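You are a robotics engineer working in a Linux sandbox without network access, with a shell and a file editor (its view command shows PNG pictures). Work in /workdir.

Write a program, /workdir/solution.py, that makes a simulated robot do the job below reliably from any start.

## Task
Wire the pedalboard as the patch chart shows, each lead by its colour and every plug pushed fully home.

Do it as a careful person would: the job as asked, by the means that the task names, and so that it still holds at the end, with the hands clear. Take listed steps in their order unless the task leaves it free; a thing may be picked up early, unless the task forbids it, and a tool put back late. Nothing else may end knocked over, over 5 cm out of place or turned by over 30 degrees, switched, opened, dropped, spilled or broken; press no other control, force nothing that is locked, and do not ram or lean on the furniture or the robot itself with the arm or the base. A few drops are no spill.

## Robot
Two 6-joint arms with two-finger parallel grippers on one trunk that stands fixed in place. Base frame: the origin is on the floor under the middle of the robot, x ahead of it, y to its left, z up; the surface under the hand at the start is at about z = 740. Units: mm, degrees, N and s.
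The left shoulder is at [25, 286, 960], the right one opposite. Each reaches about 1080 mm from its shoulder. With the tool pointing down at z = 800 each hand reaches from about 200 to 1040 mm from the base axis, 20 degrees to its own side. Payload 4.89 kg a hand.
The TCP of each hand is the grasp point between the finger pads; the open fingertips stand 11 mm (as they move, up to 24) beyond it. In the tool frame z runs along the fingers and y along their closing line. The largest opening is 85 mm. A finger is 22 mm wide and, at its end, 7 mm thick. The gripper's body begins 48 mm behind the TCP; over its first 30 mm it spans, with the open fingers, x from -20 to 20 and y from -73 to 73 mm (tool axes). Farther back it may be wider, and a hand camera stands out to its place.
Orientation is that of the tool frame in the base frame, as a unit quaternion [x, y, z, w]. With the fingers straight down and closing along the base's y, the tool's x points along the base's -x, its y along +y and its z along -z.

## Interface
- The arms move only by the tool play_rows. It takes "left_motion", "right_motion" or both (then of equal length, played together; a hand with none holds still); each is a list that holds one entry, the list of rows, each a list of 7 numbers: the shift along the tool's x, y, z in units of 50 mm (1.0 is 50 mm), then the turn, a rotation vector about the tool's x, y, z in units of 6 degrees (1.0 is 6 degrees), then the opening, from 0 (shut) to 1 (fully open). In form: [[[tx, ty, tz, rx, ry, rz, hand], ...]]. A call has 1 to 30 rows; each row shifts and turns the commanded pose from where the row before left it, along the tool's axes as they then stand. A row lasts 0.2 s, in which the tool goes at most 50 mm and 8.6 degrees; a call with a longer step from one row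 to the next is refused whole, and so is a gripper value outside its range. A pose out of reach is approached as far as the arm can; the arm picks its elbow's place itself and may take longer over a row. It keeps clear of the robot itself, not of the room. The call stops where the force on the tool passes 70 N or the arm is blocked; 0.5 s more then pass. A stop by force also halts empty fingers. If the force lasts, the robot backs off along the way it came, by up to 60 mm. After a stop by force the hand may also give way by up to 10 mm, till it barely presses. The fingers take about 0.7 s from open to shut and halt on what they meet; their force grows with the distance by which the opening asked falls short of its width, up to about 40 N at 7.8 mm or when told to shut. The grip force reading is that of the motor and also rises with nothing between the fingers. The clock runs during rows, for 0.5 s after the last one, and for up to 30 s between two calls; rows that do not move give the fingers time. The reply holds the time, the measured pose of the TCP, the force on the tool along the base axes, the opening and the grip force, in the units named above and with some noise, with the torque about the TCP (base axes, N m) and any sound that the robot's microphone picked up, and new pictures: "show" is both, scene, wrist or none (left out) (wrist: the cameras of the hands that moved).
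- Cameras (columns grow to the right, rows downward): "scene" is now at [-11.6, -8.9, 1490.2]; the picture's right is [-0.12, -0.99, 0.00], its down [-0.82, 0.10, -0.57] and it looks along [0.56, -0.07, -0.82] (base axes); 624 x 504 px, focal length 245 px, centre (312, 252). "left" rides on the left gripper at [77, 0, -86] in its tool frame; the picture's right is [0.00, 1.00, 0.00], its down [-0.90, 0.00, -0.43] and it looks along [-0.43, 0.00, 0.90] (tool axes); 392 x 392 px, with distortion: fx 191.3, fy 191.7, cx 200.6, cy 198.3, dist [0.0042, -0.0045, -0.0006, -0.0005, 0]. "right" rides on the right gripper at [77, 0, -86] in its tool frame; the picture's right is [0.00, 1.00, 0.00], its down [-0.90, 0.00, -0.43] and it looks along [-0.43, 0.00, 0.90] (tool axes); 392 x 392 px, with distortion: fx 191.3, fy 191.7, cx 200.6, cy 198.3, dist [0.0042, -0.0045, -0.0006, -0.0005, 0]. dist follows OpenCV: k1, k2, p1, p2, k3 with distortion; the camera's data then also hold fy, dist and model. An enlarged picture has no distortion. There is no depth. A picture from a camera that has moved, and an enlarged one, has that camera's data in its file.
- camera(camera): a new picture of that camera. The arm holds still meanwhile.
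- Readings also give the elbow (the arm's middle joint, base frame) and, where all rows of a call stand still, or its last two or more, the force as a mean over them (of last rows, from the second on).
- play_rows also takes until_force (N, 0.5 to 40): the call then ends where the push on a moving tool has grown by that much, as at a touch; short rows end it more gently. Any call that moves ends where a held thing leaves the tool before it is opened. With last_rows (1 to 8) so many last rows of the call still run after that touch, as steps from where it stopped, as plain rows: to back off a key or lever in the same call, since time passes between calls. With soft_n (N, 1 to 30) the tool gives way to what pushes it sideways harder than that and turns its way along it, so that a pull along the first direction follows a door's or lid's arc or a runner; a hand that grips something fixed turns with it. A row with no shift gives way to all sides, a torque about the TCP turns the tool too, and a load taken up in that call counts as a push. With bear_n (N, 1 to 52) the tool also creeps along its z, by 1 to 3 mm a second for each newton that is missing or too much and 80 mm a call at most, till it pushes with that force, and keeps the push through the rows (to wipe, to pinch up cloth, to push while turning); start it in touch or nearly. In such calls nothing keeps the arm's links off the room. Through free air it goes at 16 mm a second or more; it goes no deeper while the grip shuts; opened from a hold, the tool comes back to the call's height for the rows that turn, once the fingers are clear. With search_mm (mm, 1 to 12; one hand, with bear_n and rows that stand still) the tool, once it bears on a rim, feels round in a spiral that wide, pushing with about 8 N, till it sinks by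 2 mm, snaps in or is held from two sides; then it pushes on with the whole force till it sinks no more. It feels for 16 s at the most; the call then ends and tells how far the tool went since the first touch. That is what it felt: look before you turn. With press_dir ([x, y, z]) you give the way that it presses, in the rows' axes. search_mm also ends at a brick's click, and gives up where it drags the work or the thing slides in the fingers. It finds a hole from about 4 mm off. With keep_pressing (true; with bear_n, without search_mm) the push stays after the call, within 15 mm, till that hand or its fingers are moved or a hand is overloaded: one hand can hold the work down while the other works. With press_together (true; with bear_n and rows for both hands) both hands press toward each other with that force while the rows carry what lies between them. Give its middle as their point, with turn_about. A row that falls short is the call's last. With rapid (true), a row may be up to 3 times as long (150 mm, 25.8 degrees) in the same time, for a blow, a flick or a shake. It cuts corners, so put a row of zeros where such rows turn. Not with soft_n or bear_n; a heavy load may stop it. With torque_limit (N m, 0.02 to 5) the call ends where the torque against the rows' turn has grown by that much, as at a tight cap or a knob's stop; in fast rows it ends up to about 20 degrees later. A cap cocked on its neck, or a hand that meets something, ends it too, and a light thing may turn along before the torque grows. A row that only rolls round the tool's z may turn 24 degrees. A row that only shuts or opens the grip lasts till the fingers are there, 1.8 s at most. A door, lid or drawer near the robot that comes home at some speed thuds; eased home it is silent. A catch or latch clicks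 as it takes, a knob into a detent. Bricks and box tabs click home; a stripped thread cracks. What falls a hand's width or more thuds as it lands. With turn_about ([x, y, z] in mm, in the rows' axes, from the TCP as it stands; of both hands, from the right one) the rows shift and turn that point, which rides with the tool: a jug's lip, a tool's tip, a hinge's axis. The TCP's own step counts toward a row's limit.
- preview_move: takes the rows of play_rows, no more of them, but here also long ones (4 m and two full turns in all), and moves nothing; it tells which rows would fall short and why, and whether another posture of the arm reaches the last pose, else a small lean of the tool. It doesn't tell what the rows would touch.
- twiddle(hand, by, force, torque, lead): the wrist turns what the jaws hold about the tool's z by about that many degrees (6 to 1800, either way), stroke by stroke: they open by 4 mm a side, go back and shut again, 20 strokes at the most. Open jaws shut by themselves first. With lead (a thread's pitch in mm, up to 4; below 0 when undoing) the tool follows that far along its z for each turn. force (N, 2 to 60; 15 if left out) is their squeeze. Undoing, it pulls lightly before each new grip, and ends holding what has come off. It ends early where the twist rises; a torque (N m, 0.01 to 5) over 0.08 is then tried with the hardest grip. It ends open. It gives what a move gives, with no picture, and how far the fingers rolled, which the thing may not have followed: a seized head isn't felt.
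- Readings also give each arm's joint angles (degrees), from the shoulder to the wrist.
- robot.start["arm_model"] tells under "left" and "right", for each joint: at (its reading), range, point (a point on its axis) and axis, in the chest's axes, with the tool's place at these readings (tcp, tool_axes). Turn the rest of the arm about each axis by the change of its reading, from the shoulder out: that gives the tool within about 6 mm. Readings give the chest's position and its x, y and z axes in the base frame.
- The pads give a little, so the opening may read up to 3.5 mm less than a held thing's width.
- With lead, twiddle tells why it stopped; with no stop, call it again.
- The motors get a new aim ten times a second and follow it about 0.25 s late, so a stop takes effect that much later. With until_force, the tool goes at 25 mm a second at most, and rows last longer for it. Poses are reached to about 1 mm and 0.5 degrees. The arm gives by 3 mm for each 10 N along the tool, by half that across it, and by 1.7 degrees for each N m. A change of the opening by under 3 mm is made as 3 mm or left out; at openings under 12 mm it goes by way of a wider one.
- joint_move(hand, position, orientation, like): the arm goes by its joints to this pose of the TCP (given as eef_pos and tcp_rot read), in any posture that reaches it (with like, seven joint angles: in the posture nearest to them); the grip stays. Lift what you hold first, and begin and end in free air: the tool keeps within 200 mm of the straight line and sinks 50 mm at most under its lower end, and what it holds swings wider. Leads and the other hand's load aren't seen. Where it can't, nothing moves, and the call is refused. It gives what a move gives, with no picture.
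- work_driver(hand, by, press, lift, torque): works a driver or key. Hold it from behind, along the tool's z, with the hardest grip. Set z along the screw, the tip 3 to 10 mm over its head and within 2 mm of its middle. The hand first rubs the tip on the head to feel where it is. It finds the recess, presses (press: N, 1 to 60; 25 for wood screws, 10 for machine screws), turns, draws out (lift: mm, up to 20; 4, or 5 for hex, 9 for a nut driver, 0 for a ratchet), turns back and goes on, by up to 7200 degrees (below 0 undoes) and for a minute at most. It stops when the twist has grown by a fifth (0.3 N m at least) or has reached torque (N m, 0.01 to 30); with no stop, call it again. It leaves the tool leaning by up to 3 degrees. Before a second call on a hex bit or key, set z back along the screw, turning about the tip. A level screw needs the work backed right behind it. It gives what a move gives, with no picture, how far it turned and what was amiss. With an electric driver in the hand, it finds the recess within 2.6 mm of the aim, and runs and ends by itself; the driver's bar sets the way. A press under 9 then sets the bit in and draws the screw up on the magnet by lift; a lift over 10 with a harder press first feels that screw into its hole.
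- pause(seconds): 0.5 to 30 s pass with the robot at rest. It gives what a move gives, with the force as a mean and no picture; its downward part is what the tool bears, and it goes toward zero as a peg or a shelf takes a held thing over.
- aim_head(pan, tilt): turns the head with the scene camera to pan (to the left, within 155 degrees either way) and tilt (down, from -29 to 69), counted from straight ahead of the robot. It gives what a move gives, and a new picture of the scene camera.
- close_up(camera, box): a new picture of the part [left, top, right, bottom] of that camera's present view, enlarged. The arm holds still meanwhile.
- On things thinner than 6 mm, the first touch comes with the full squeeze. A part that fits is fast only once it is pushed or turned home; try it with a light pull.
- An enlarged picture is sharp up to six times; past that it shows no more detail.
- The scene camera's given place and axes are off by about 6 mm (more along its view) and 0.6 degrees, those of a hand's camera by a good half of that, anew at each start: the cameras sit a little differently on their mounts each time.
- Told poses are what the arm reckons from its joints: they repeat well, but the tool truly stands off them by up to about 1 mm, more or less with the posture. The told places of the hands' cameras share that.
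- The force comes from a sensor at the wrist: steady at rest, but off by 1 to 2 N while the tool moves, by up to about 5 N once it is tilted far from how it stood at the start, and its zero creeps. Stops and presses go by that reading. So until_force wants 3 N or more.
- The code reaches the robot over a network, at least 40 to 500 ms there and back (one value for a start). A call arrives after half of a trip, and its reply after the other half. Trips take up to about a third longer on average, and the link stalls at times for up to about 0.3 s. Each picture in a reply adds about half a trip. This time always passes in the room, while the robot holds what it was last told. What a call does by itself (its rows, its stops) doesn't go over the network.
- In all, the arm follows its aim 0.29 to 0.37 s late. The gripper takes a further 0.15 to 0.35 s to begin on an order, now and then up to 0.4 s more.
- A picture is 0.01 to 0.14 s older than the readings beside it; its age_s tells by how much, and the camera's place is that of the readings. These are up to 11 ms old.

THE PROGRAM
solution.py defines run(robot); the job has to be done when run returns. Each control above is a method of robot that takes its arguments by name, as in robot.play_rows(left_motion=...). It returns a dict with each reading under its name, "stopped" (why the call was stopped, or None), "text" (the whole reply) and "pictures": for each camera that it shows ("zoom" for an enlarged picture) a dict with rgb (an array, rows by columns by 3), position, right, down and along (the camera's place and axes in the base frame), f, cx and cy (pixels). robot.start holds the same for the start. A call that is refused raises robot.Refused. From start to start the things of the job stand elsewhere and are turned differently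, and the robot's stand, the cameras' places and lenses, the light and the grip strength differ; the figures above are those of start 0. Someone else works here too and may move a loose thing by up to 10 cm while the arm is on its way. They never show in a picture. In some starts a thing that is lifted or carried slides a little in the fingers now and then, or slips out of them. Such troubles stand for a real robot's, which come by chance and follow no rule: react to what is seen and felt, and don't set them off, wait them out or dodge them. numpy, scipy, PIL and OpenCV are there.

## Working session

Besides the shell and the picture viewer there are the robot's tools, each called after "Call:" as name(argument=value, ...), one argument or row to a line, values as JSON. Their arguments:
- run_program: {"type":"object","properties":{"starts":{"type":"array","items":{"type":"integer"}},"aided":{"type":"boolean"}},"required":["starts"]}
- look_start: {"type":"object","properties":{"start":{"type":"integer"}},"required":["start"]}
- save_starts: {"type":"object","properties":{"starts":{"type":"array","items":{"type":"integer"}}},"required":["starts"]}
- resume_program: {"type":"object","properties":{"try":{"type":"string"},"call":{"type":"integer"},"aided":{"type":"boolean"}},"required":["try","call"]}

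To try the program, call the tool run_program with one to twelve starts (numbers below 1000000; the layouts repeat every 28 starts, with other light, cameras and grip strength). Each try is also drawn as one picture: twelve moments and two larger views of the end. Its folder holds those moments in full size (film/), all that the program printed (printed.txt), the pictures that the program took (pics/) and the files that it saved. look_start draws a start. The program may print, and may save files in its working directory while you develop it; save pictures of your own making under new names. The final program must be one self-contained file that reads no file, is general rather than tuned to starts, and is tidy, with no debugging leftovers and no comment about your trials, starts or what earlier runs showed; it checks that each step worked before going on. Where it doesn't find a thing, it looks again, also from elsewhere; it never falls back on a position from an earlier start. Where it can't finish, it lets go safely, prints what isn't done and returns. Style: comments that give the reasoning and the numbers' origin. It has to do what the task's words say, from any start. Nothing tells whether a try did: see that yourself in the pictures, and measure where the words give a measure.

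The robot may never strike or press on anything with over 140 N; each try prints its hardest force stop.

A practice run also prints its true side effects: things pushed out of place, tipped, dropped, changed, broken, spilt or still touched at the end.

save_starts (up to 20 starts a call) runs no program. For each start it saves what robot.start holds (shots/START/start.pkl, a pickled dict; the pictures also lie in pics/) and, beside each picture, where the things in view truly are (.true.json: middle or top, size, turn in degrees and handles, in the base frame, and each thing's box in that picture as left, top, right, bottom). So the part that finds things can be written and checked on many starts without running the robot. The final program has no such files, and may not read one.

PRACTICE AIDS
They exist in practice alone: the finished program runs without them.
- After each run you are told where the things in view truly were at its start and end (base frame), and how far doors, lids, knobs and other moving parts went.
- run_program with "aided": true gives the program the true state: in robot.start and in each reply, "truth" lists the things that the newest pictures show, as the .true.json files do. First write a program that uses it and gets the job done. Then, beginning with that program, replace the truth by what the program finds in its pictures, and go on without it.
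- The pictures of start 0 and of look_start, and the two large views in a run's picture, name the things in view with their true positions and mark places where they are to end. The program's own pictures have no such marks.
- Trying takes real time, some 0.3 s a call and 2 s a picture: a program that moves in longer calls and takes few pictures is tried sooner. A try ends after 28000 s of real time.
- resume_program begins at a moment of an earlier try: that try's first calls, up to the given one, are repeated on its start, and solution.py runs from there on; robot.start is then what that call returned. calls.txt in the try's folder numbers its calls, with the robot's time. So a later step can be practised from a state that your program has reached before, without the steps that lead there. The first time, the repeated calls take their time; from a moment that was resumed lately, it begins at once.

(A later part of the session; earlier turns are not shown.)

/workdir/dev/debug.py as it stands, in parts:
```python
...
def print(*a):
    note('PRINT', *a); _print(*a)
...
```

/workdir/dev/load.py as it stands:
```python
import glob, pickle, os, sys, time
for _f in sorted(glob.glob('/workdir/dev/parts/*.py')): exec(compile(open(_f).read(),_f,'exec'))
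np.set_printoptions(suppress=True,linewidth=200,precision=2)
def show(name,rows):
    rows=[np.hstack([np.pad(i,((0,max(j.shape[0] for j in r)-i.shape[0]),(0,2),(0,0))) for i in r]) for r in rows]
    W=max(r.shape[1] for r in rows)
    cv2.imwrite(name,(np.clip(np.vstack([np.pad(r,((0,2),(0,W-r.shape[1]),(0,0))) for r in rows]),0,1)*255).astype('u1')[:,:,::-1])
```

```bash
cd /workdir/dev; grep -v -E "^ *[0-9.]+ #[0-9]+     " runs/009_start0/log.txt | cut -c1-260 | head -70; timeout 100 python view.py survey 009_0
```

```text
  22.6 #15 measure_board -> {('pink', 'short'): np.int64(0), ('pink', 'long'): np.int64(1), ('grey', 'short'): np.int64(2), ('grey', 'long'): np.int64(3), ('blue', 'short'): np.int64(4), ('blue', 'long'): np.int64(5), ('green', 'short'): np.int64(6), ('green',
  41.6 #24 feel_bench -> None
  43.8 #26 loose_plugs TopView -> (red@[ -65. -146.]/-20/1.19 red@[-107. -133.]/-15/1.18 orange@[ 36. -96.]/-7/0.95 orange@[-12. -90.]/-6/0.92 yellow@[137. -95.]/30/0.95 yellow@[  97. -119.]/34/0.92 blue@[-213. -117.]/20/1.19 blue@[-167. -101.]/21/1.15 white@[
  43.8 #26 choose (red@[ -65. -146.]/-20/1.19 red@[-107. -133.]/-15/1.18 orange@[ 36. -96.]/-7/0.95 orange@[-12. -90.]/-6/0.92 yellow@[137. -95.]/30/0.95 yellow@[  97. -119.]/34/0.92 blue@[-213. -117.]/20/1.19 blue@[-167. -101.]/21/1.15 white@[277. -95.]/-6/1.
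  46.6 #28 loose_plugs TopView -> (orange@[ 35. -96.]/-7/1.07 yellow@[136. -93.]/30/1.15 yellow@[  96. -118.]/35/1.14 white@[228. -95.]/-5/1.17)
  46.6 #28 plan_grasp yellow@[137. -95.]/30/0.95 0.0 -> Grasp(yellow@[136. -93.]/30/1.15 lean 0 room 5.0 open 24.0 aside 0.0 entry None)
  54.9 #32 take Grasp(yellow@[136. -93.]/30/1.15 lean 0 room 5.0 open 24.0 aside 0.0 entry None) -> (-2.2 -6.2)
  62.7 #35 jack 8 hold (-1.4 -6.2) first [-1.  -0.6 -0.5] second [-0.   1.2 -0.7] seen [0. 1. 0.]
  72.0 #38 snap True depth 30.9 push 2.2
  78.4 #43 loose_plugs TopView -> (red@[ -66. -147.]/-20/1.20 red@[-107. -133.]/-15/1.18 orange@[ 36. -96.]/-8/0.95 orange@[-12. -90.]/-6/0.94 yellow@[ 57. -66.]/31/0.83 blue@[-168. -101.]/20/1.19 blue@[-213. -117.]/20/1.15 white@[279. -92.]/-13/1.10 white@[23
  78.4 #43 choose (red@[ -66. -147.]/-20/1.20 red@[-107. -133.]/-15/1.18 orange@[ 36. -96.]/-8/0.95 orange@[-12. -90.]/-6/0.94 yellow@[ 57. -66.]/31/0.83 blue@[-168. -101.]/20/1.19 blue@[-213. -117.]/20/1.15 white@[279. -92.]/-13/1.10 white@[236. -57.]/-17/1.0
  81.1 #45 loose_plugs TopView -> (orange@[ 35. -96.]/-7/1.20 orange@[-12. -90.]/-6/1.14 yellow@[ 55. -65.]/32/1.07)
  81.1 #45 plan_grasp yellow@[ 57. -66.]/31/0.83 0.0 -> Grasp(yellow@[ 55. -65.]/32/1.07 lean 0 room -2.4 open 17.5 aside 3.2 entry None)
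  87.9 #48 PRINT yellow plug: stopped beside the plug
  93.8 #53 loose_plugs TopView -> (red@[ -66. -146.]/-20/1.19 red@[-107. -133.]/-15/1.18 orange@[ 34. -95.]/-3/0.93 orange@[-12. -91.]/-7/0.92 yellow@[ 55. -67.]/33/0.83 blue@[-168. -101.]/20/1.18 blue@[-213. -117.]/20/1.13 white@[279. -92.]/-14/1.14 white@[23
  93.8 #53 choose (red@[ -66. -146.]/-20/1.19 red@[-107. -133.]/-15/1.18 orange@[ 34. -95.]/-3/0.93 orange@[-12. -91.]/-7/0.92 yellow@[ 55. -67.]/33/0.83 blue@[-168. -101.]/20/1.18 blue@[-213. -117.]/20/1.13 white@[279. -92.]/-14/1.14 white@[236. -57.]/-17/1.1
  96.5 #55 loose_plugs TopView -> (orange@[ 33. -96.]/-2/1.20 orange@[-12. -90.]/-7/1.13 yellow@[ 57. -64.]/32/1.09)
  96.5 #55 plan_grasp yellow@[ 55. -67.]/33/0.83 0.0 -> Grasp(yellow@[ 57. -64.]/32/1.09 lean 0 room 1.5 open 20.5 aside 1.7 entry None)
 105.9 #60 take Grasp(yellow@[ 57. -64.]/32/1.09 lean 0 room 1.5 open 20.5 aside 1.7 entry None) -> (-2.3 -6.5)
 114.2 #63 jack 7 hold (5.3 -6.5) first [-14.   -1.2  -0.6] second [ 7.   7.2 -0.8] seen [0.6 1.9 0. ]
 122.7 #66 snap True depth 24.8 push -2.4
 128.8 #71 loose_plugs TopView -> (red@[ -65. -146.]/-20/1.20 red@[-107. -133.]/-15/1.18 orange@[ 33. -96.]/-2/0.97 orange@[-11. -91.]/-7/0.95 blue@[-167. -101.]/20/1.17 blue@[-213. -117.]/20/1.15 white@[279. -91.]/-24/1.11 white@[236. -62.]/-21/1.10)
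 128.8 #71 choose (red@[ -65. -146.]/-20/1.20 red@[-107. -133.]/-15/1.18 orange@[ 33. -96.]/-2/0.97 orange@[-11. -91.]/-7/0.95 blue@[-167. -101.]/20/1.17 blue@[-213. -117.]/20/1.15 white@[279. -91.]/-24/1.11 white@[236. -62.]/-21/1.10) -> (orange@[ 33. -96.]/-
 130.9 #73 loose_plugs TopView -> (red@[ -66. -145.]/-19/1.23 orange@[-12. -89.]/-7/1.13 orange@[ 33. -95.]/-3/1.12)
 130.9 #73 plan_grasp orange@[ 33. -96.]/-2/0.97 0.0 -> Grasp(orange@[ 33. -95.]/-3/1.12 lean 0 room 5.0 open 24.0 aside 0.0 entry None)
 139.3 #77 take Grasp(orange@[ 33. -95.]/-3/1.12 lean 0 room 5.0 open 24.0 aside 0.0 entry None) -> (-1.7 -6.4)
 149.9 #80 jack 3 hold (-1.0 -6.4) first [-1.  -0.4 -0.5] second [-0.6 -0.  -0.7] seen [0.8 1.6 0. ]
 158.9 #83 snap True depth 30.8 push 22.9
 165.1 #88 loose_plugs TopView -> (red@[-107. -133.]/-14/1.16 red@[ -66. -144.]/150/0.81 orange@[-23. -76.]/-31/0.93 blue@[-168. -101.]/20/1.17 blue@[-213. -117.]/20/1.14 white@[279. -91.]/-25/1.12 white@[236. -61.]/-21/1.07)
 165.1 #88 choose (red@[-107. -133.]/-14/1.16 red@[ -66. -144.]/150/0.81 orange@[-23. -76.]/-31/0.93 blue@[-168. -101.]/20/1.17 blue@[-213. -117.]/20/1.14 white@[279. -91.]/-25/1.12 white@[236. -61.]/-21/1.07) -> (orange@[-23. -76.]/-31/0.93 1)
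 167.5 #90 loose_plugs TopView -> (red@[-107. -132.]/-15/1.26 red@[ -68. -144.]/-22/1.05 orange@[-23. -75.]/-31/1.13)
 167.5 #90 plan_grasp orange@[-23. -76.]/-31/0.93 0.0 -> Grasp(orange@[-23. -75.]/-31/1.13 lean 0 room 5.0 open 24.0 aside 0.0 entry None)
 176.0 #94 take Grasp(orange@[-23. -75.]/-31/1.13 lean 0 room 5.0 open 24.0 aside 0.0 entry None) -> (-1.9 -6.3)
 187.9 #97 jack 1 hold (-1.5 -6.3) first [-0.8 -0.  -0.3] second [-1.  -0.6 -0.9] seen [0.7 0.7 0. ]
 197.3 #100 snap True depth 31.3 push 0.5
 203.6 #105 loose_plugs TopView -> (red@[ -77. -141.]/-14/1.18 red@[-107. -134.]/-17/1.14 blue@[-213. -117.]/20/1.18 blue@[-168. -101.]/15/1.14 white@[280. -91.]/-25/1.12 white@[236. -61.]/-21/1.10)
 203.6 #105 choose (red@[ -77. -141.]/-14/1.18 red@[-107. -134.]/-17/1.14 blue@[-213. -117.]/20/1.18 blue@[-168. -101.]/15/1.14 white@[280. -91.]/-25/1.12 white@[236. -61.]/-21/1.10) -> (red@[-107. -134.]/-17/1.14 2)
 205.9 #107 loose_plugs TopView -> (red@[ -77. -139.]/-15/1.20 red@[-108. -132.]/-17/1.17 blue@[-169.  -99.]/14/1.18 blue@[-213. -116.]/19/1.07)
 205.9 #107 plan_grasp red@[-107. -134.]/-17/1.14 0.0 -> Grasp(red@[-108. -132.]/-17/1.17 lean 0 room 5.0 open 24.0 aside 0.0 entry [ 2. 10.  0.])
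 216.6 #112 take Grasp(red@[-108. -132.]/-17/1.17 lean 0 room 5.0 open 24.0 aside 0.0 entry [ 2. 10.  0.]) -> (-2.4 -6.5)
 225.3 #115 jack 2 hold (-1.3 -6.5) first [-1.  -1.2 -0.6] second [-0.2 -0.  -0.6] seen [0.2 2.1 0. ]
 234.3 #118 snap True depth 31.0 push 24.1
 240.6 #123 loose_plugs TopView -> (red@[-13. -66.]/-31/1.09 blue@[-168. -101.]/14/1.20 blue@[-212. -117.]/20/1.18 white@[280. -91.]/-24/1.12 white@[236. -62.]/-22/1.11)
 240.6 #123 choose (red@[-13. -66.]/-31/1.09 blue@[-168. -101.]/14/1.20 blue@[-212. -117.]/20/1.18 white@[280. -91.]/-24/1.12 white@[236. -62.]/-22/1.11) -> (red@[-13. -66.]/-31/1.09 6)
 243.0 #125 loose_plugs TopView -> (red@[-14. -66.]/-31/1.19)
 243.0 #125 plan_grasp red@[-13. -66.]/-31/1.09 0.0 -> Grasp(red@[-14. -66.]/-31/1.19 lean 0 room 5.0 open 24.0 aside 0.0 entry [10. 10.  0.])
 254.7 #130 take Grasp(red@[-14. -66.]/-31/1.19 lean 0 room 5.0 open 24.0 aside 0.0 entry [10. 10.  0.]) -> (-1.8 -6.4)
 264.3 #133 jack 6 hold (-1.5 -6.4) first [-0.6 -0.  -0.5] second [-1.2 -0.8 -1. ] seen [0.7 3.1 0. ]
 273.5 #136 snap True depth 32.7 push 17.4
 279.6 #141 loose_plugs TopView -> (blue@[-169. -101.]/15/1.19 blue@[-213. -117.]/20/1.17 white@[235. -61.]/-21/1.11 white@[279. -91.]/-24/1.10)
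 279.6 #141 choose (blue@[-169. -101.]/15/1.19 blue@[-213. -117.]/20/1.17 white@[235. -61.]/-21/1.11 white@[279. -91.]/-24/1.10) -> (blue@[-213. -117.]/20/1.17 4)
 282.4 #143 loose_plugs TopView -> (blue@[-213. -116.]/18/1.22 blue@[-169. -100.]/13/1.19)
 282.4 #143 plan_grasp blue@[-213. -117.]/20/1.17 0.0 -> Grasp(blue@[-213. -116.]/18/1.22 lean 0 room 5.0 open 24.0 aside 0.0 entry None)
 291.0 #147 take Grasp(blue@[-213. -116.]/18/1.22 lean 0 room 5.0 open 24.0 aside 0.0 entry None) -> (-1.4 -5.7)
 305.1 #150 jack 4 hold (6.6 -5.7) first [-14.   -2.   -0.7] second [ 6.8  7.4 -0.3] seen [0.4 2.7 0. ]
 314.0 #153 snap True depth 24.4 push 0.9
 319.9 #158 loose_plugs TopView -> (blue@[-192. -121.]/51/1.18 white@[280. -91.]/-24/1.12 white@[236. -62.]/-21/1.09)
 319.9 #158 choose (blue@[-192. -121.]/51/1.18 white@[280. -91.]/-24/1.12 white@[236. -62.]/-21/1.09) -> (blue@[-192. -121.]/51/1.18 9)
 322.6 #160 loose_plugs TopView -> (blue@[-192. -121.]/50/1.24)
 322.6 #160 plan_grasp blue@[-192. -121.]/51/1.18 0.0 -> Grasp(blue@[-192. -121.]/50/1.24 lean 0 room 5.0 open 24.0 aside 0.0 entry None)
 331.0 #164 take Grasp(blue@[-192. -121.]/50/1.24 lean 0 room 5.0 open 24.0 aside 0.0 entry None) -> (-2.0 -6.2)
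 353.2 #167 jack 9 hold (5.4 -6.2) first [-14.   -0.8  -0.6] second [ 6.   7.  -0.4] seen [0.2 3.1 0. ]
 360.8 #170 snap False depth 20.1 push -5.4
 363.7 #172 PRINT blue plug: no snap
 367.5 #175 loose_plugs TopView -> (blue@[231. -36.]/-180/0.77 white@[279. -91.]/-25/1.12 white@[236. -61.]/-22/1.08)
 367.5 #175 choose (blue@[231. -36.]/-180/0.77 white@[279. -91.]/-25/1.12 white@[236. -61.]/-22/1.08) -> (blue@[231. -36.]/-180/0.77 9)
 373.6 #177 loose_plugs TopView -> (blue@[205. -29.]/-1/1.01 white@[234. -63.]/-23/1.00 white@[278. -94.]/-30/0.93)
 379.5 #179 loose_plugs TopView -> (white@[278. -91.]/-25/1.17 white@[234. -61.]/-22/1.14)
 379.5 #179 PRINT blue plug: the plug is no longer where it was
 382.0 #181 loose_plugs TopView -> (blue@[231. -36.]/-179/0.79 white@[235. -61.]/-23/1.10 white@[279. -91.]/-24/1.09)
```

View /workdir/dev/t.png

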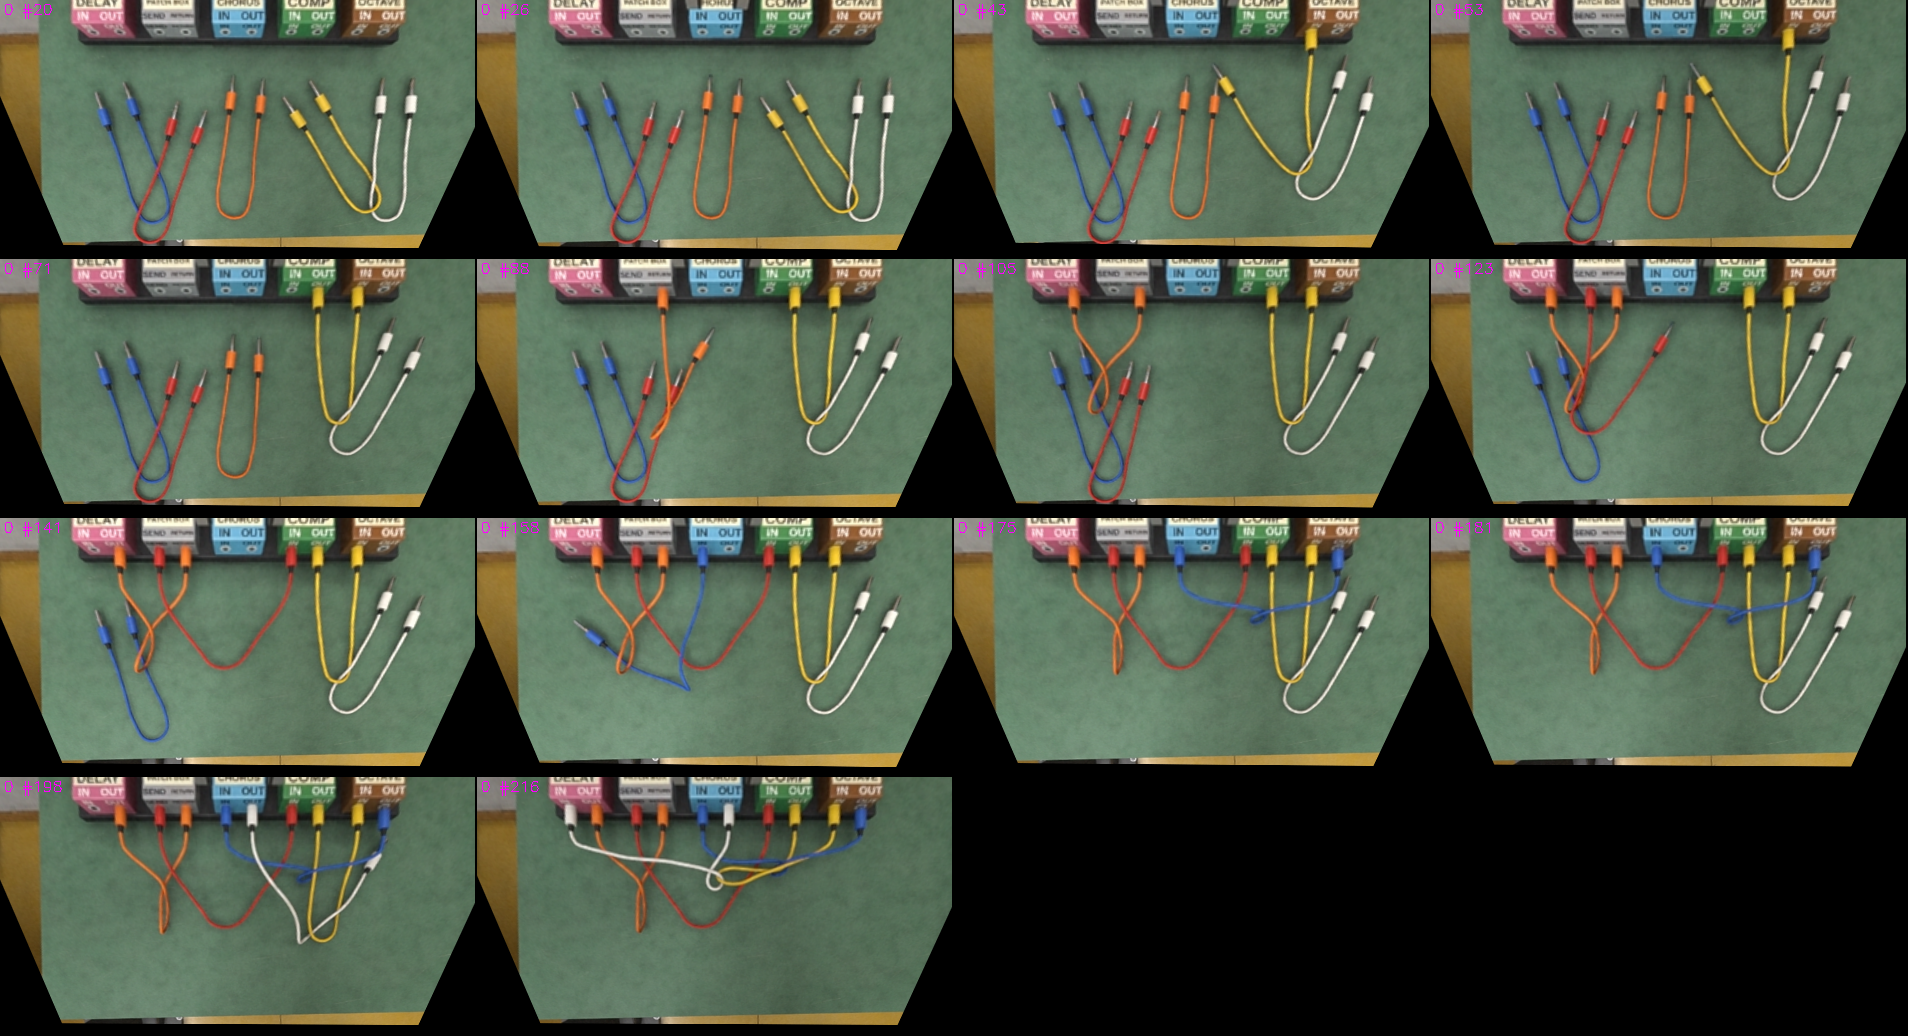

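View /workdir/runs/009_start0/film.png

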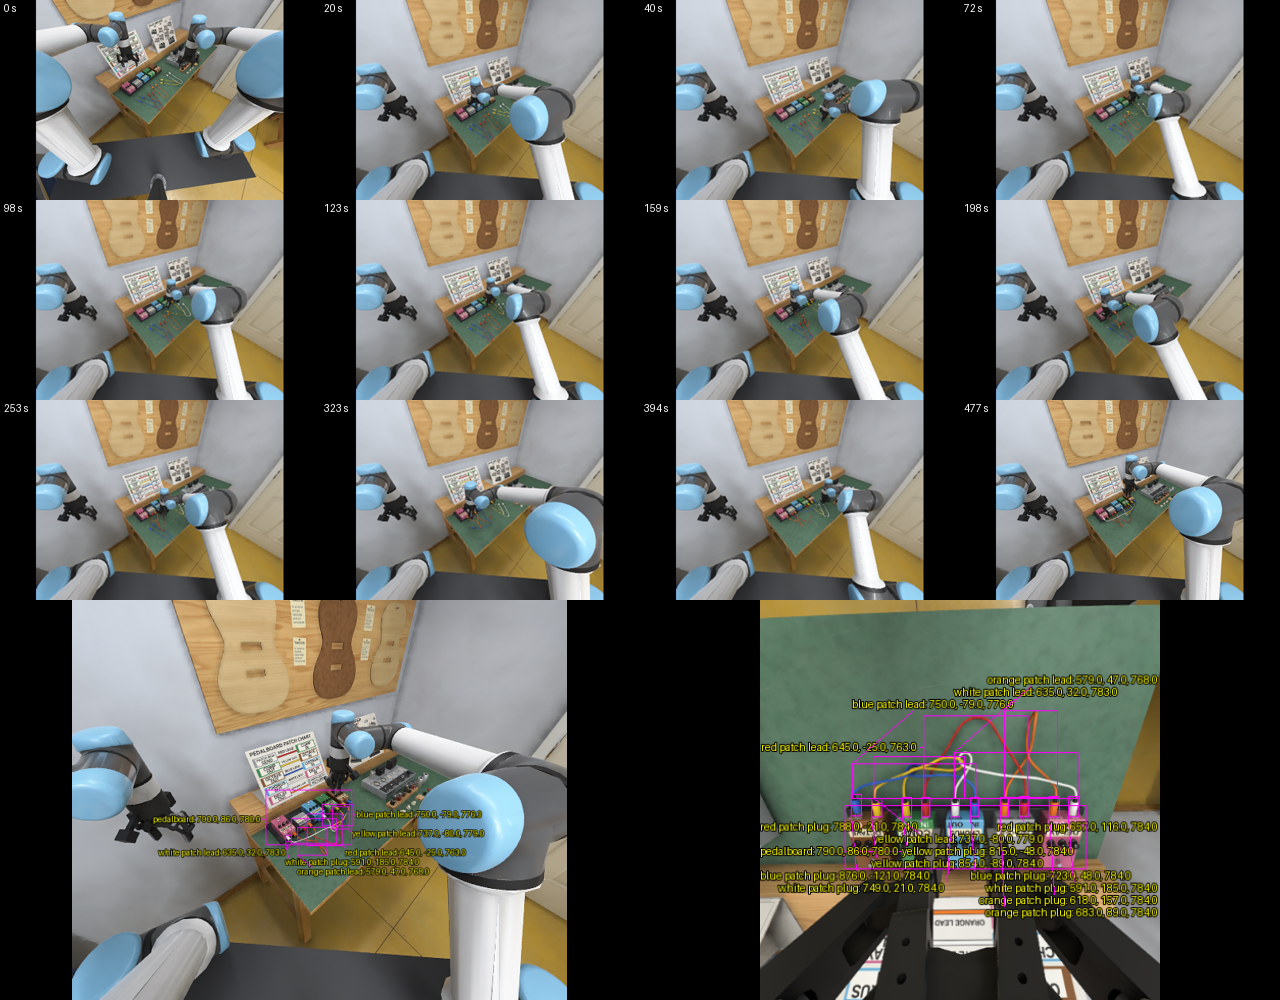

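```bash
cd /workdir/dev; sed -n 28,42p runs/009_start0/calls.txt | cut -c1-200; grep -E "#(3[0-9]|4[0-2]) " runs/009_start0/log.txt | cut -c1-220
cat > /workdir/solution.py <<'EOF'
import numpy as np
from scipy.spatial.transform import Rotation
def run(robot):
    r = robot.start
    def play(rows, **k):
        r = robot.play_rows(right_motion=[rows], **k)
        tr = min([t for t in r.get('truth', []) if 'plug' in t['name']], key=lambda t: np.linalg.norm(np.array(t['centre']) - r['right_eef_pos']), default=None)
        print(round(r['t'], 1), np.round((np.array(r['right_eef_pos']) - p0) @ R, 1), np.round(np.array(r['right_wrist_force']) @ R, 1), r['stopped'], [l for l in r['text'].split('\n') if not l.startswith(('left', 'right', 'chest', 'head', 't:'))], tr and (tr['centre'], tr['tilt']))
        return r
    p0 = np.array(r['right_eef_pos']); R = Rotation.from_quat(r['right_tcp_rot']).as_matrix()
    play([[-8/50, 1.5/50, -3.5/50, 0, 0, 0, 0]])
    play([[-1.2/50, 0, 0, 0, 0, 0, 0]] * 10, until_force=8)
    play([[0, 0, 0, 0, 0, 0, 0]] * 3, bear_n=22, search_mm=6, press_dir=[-1, 0, 0], show='wrist')
    play([[0, 0, 0, 0, 0, 0, 0]] * 3, show='wrist')
EOF
```

```text
28 46.8 s close_up
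29 48.4 s play_rows
30 50.9 s play_rows
31 53.5 s play_rows
32 54.9 s play_rows
33 55.0 s close_up
34 62.7 s play_rows
35 62.8 s close_up
36 64.1 s play_rows
37 67.1 s play_rows
38 72.0 s play_rows
39 73.0 s play_rows
40 74.6 s play_rows
41 76.2 s play_rows
42 78.4 s play_rows
  50.9 #30     go:128<feel:860<take:873 [136.8 -94.8  -0.2] F [0.1 0.6 0.6] gap 24.4
  53.5 #31     go:128<feel:860<take:878 [136.6 -95.2 -18.2] F [0.  0.  1.3] gap 24.4
  54.9 #32     grip:147<take:881<plug_in:898 [136.6 -95.2 -18.2] F [-0.2  0.1  1.2] gap 13.6
  54.9 #32 take Grasp(yellow@[136. -93.]/30/1.15 lean 0 room 5.0 open 24.0 aside 0.0 entry None) -> (-2.2 -6.2)
  62.7 #34     go:128<feel:860<plug_in:911 [170.8 -55.1  18.6] F [0.3 0.  0. ] gap 13.6
  62.7 #35 jack 8 hold (-1.4 -6.2) first [-1.  -0.6 -0.5] second [-0.   1.2 -0.7] seen [0. 1. 0.]
  64.1 #36     go:128<plug_in:924<work:960 [170.1 -47.6  19.1] F [-0.2  0.3  0. ] gap 13.6
  67.1 #37     go:128<feel:860<plug_in:926 [170.2 -35.   18.5] F [ 0.2 -0.6 -3. ] gap 13.6
  72.0 #38     go:128<plug_in:927<work:960 [170.6 -12.5  18.8] F [ 0.  -1.8 -0.5] gap 13.6 heard: snap stopped in row 19 (right hand): the force on the tool changed by as mu
  72.0 #38 snap True depth 30.9 push 2.2
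  73.0 #39     go:128<shift:142<plug_in:932 [170.6 -12.5  18.7] F [ 0.1 -0.4 -0.5] gap 13.6
  74.6 #40     grip:147<plug_in:933<work:960 [170.  -12.1  19.7] F [-0.2  0.1  0.2] gap 26.4
  76.2 #41     go:128<shift:142<rise:799 [169.9 -12.3 101.6] F [0.2 0.4 0.5] gap 26.4
  78.4 #42     go:128<travel:718<survey:777 [  -0.2 -101.8  250.2] F [-0.8  0.1  0.4] gap 26.4
```

Call:
resume_program(
  try="009_start0",
  call=34,
  aided=true,
)

```text
start 0: the program ran to its end; ended at 74 s after 4 calls; force stops 0; side effects: pb yellow lead b is still touched; picture: runs/010_start0/film.png
truly, at the start (base frame, mm): red patch lead middle [476.0, -45.0, 745.0]; red patch plug middle [574.0, 25.0, 747.0], turned -61.0 degrees; red patch plug middle [594.0, -15.0, 747.0], turned -66.0 degrees; yellow patch lead middle [712.0, -229.0, 745.0]; yellow patch plug middle [718.0, -108.0, 747.0], turned -12.0 degrees; yellow patch plug middle [764.0, -120.0, 747.0], turned -16.0 degrees; blue patch lead middle [475.0, -1.0, 743.0]; blue patch plug middle [508.0, 116.0, 747.0], turned -27.0 degrees; blue patch plug middle [551.0, 94.0, 747.0], turned -27.0 degrees; white patch lead middle [756.0, -285.0, 744.0]; white patch plug middle [830.0, -191.0, 747.0], turned -51.0 degrees; white patch plug middle [864.0, -226.0, 747.0], turned -50.0 degrees; orange patch lead middle [589.0, -105.0, 743.0]; orange patch plug middle [669.0, -14.0, 747.0], turned -53.0 degrees; orange patch plug middle [698.0, -53.0, 747.0], turned -53.0 degrees; pedalboard middle [788.0, 84.0, 780.0], turned -46.0 degrees
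truly, at the end (base frame, mm): red patch lead middle [476.0, -45.0, 745.0]; red patch plug middle [574.0, 25.0, 747.0], turned -61.0 degrees; red patch plug middle [594.0, -15.0, 747.0], turned -66.0 degrees; yellow patch lead middle [733.0, -175.0, 755.0]; yellow patch plug middle [728.0, -50.0, 747.0], turned -15.0 degrees; yellow patch plug middle [844.0, -100.0, 785.0], turned -47.0 degrees; blue patch lead middle [475.0, -1.0, 743.0]; blue patch plug middle [508.0, 116.0, 747.0], turned -27.0 degrees; blue patch plug middle [551.0, 94.0, 747.0], turned -27.0 degrees; white patch lead middle [757.0, -250.0, 744.0]; white patch plug middle [861.0, -173.0, 747.0], turned -62.0 degrees; white patch plug middle [869.0, -226.0, 747.0], turned -59.0 degrees; orange patch lead middle [589.0, -105.0, 743.0]; orange patch plug middle [669.0, -14.0, 747.0], turned -53.0 degrees; orange patch plug middle [698.0, -53.0, 747.0], turned -53.0 degrees; pedalboard middle [788.0, 84.0, 780.0], turned -46.0 degrees
63.7 [-7.5  1.5 -3.5] [ 0.5 -0.1 -0.4] None [] ([827.0, -114.0, 788.0], 91)
65.9 [-11.6   1.1  -2.8] [0.1 0.4 0.4] stopped in row 8 (right hand): the force on the tool changed by as much as was asked; the commanded pose now lies on the row's line, as far along as the tool got ["stopped in row 8 (right hand): the force on the tool changed by as much as was asked; the commanded pose now lies on the row's line, as far along as the tool got"] ([830.0, -112.0, 787.0], 90)
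72.5 [-31.    0.1  -1. ] [-0.8 -1.6  1.3] stopped in row 3 (right hand): it sank and bears again, or is held from two sides; the commanded pose is now the measured one ['the right tool went since the first touch: [15.0, 12.7, -2.6]', 'stopped in row 3 (right hand): it sank and bears again, or is held from two sides; the commanded pose is now the measured one'] ([844.0, -100.0, 785.0], 89)
74.0 [-31.    0.1  -0.9] [-2.9 -0.9  0.9] None [] ([844.0, -100.0, 785.0], 89)
```

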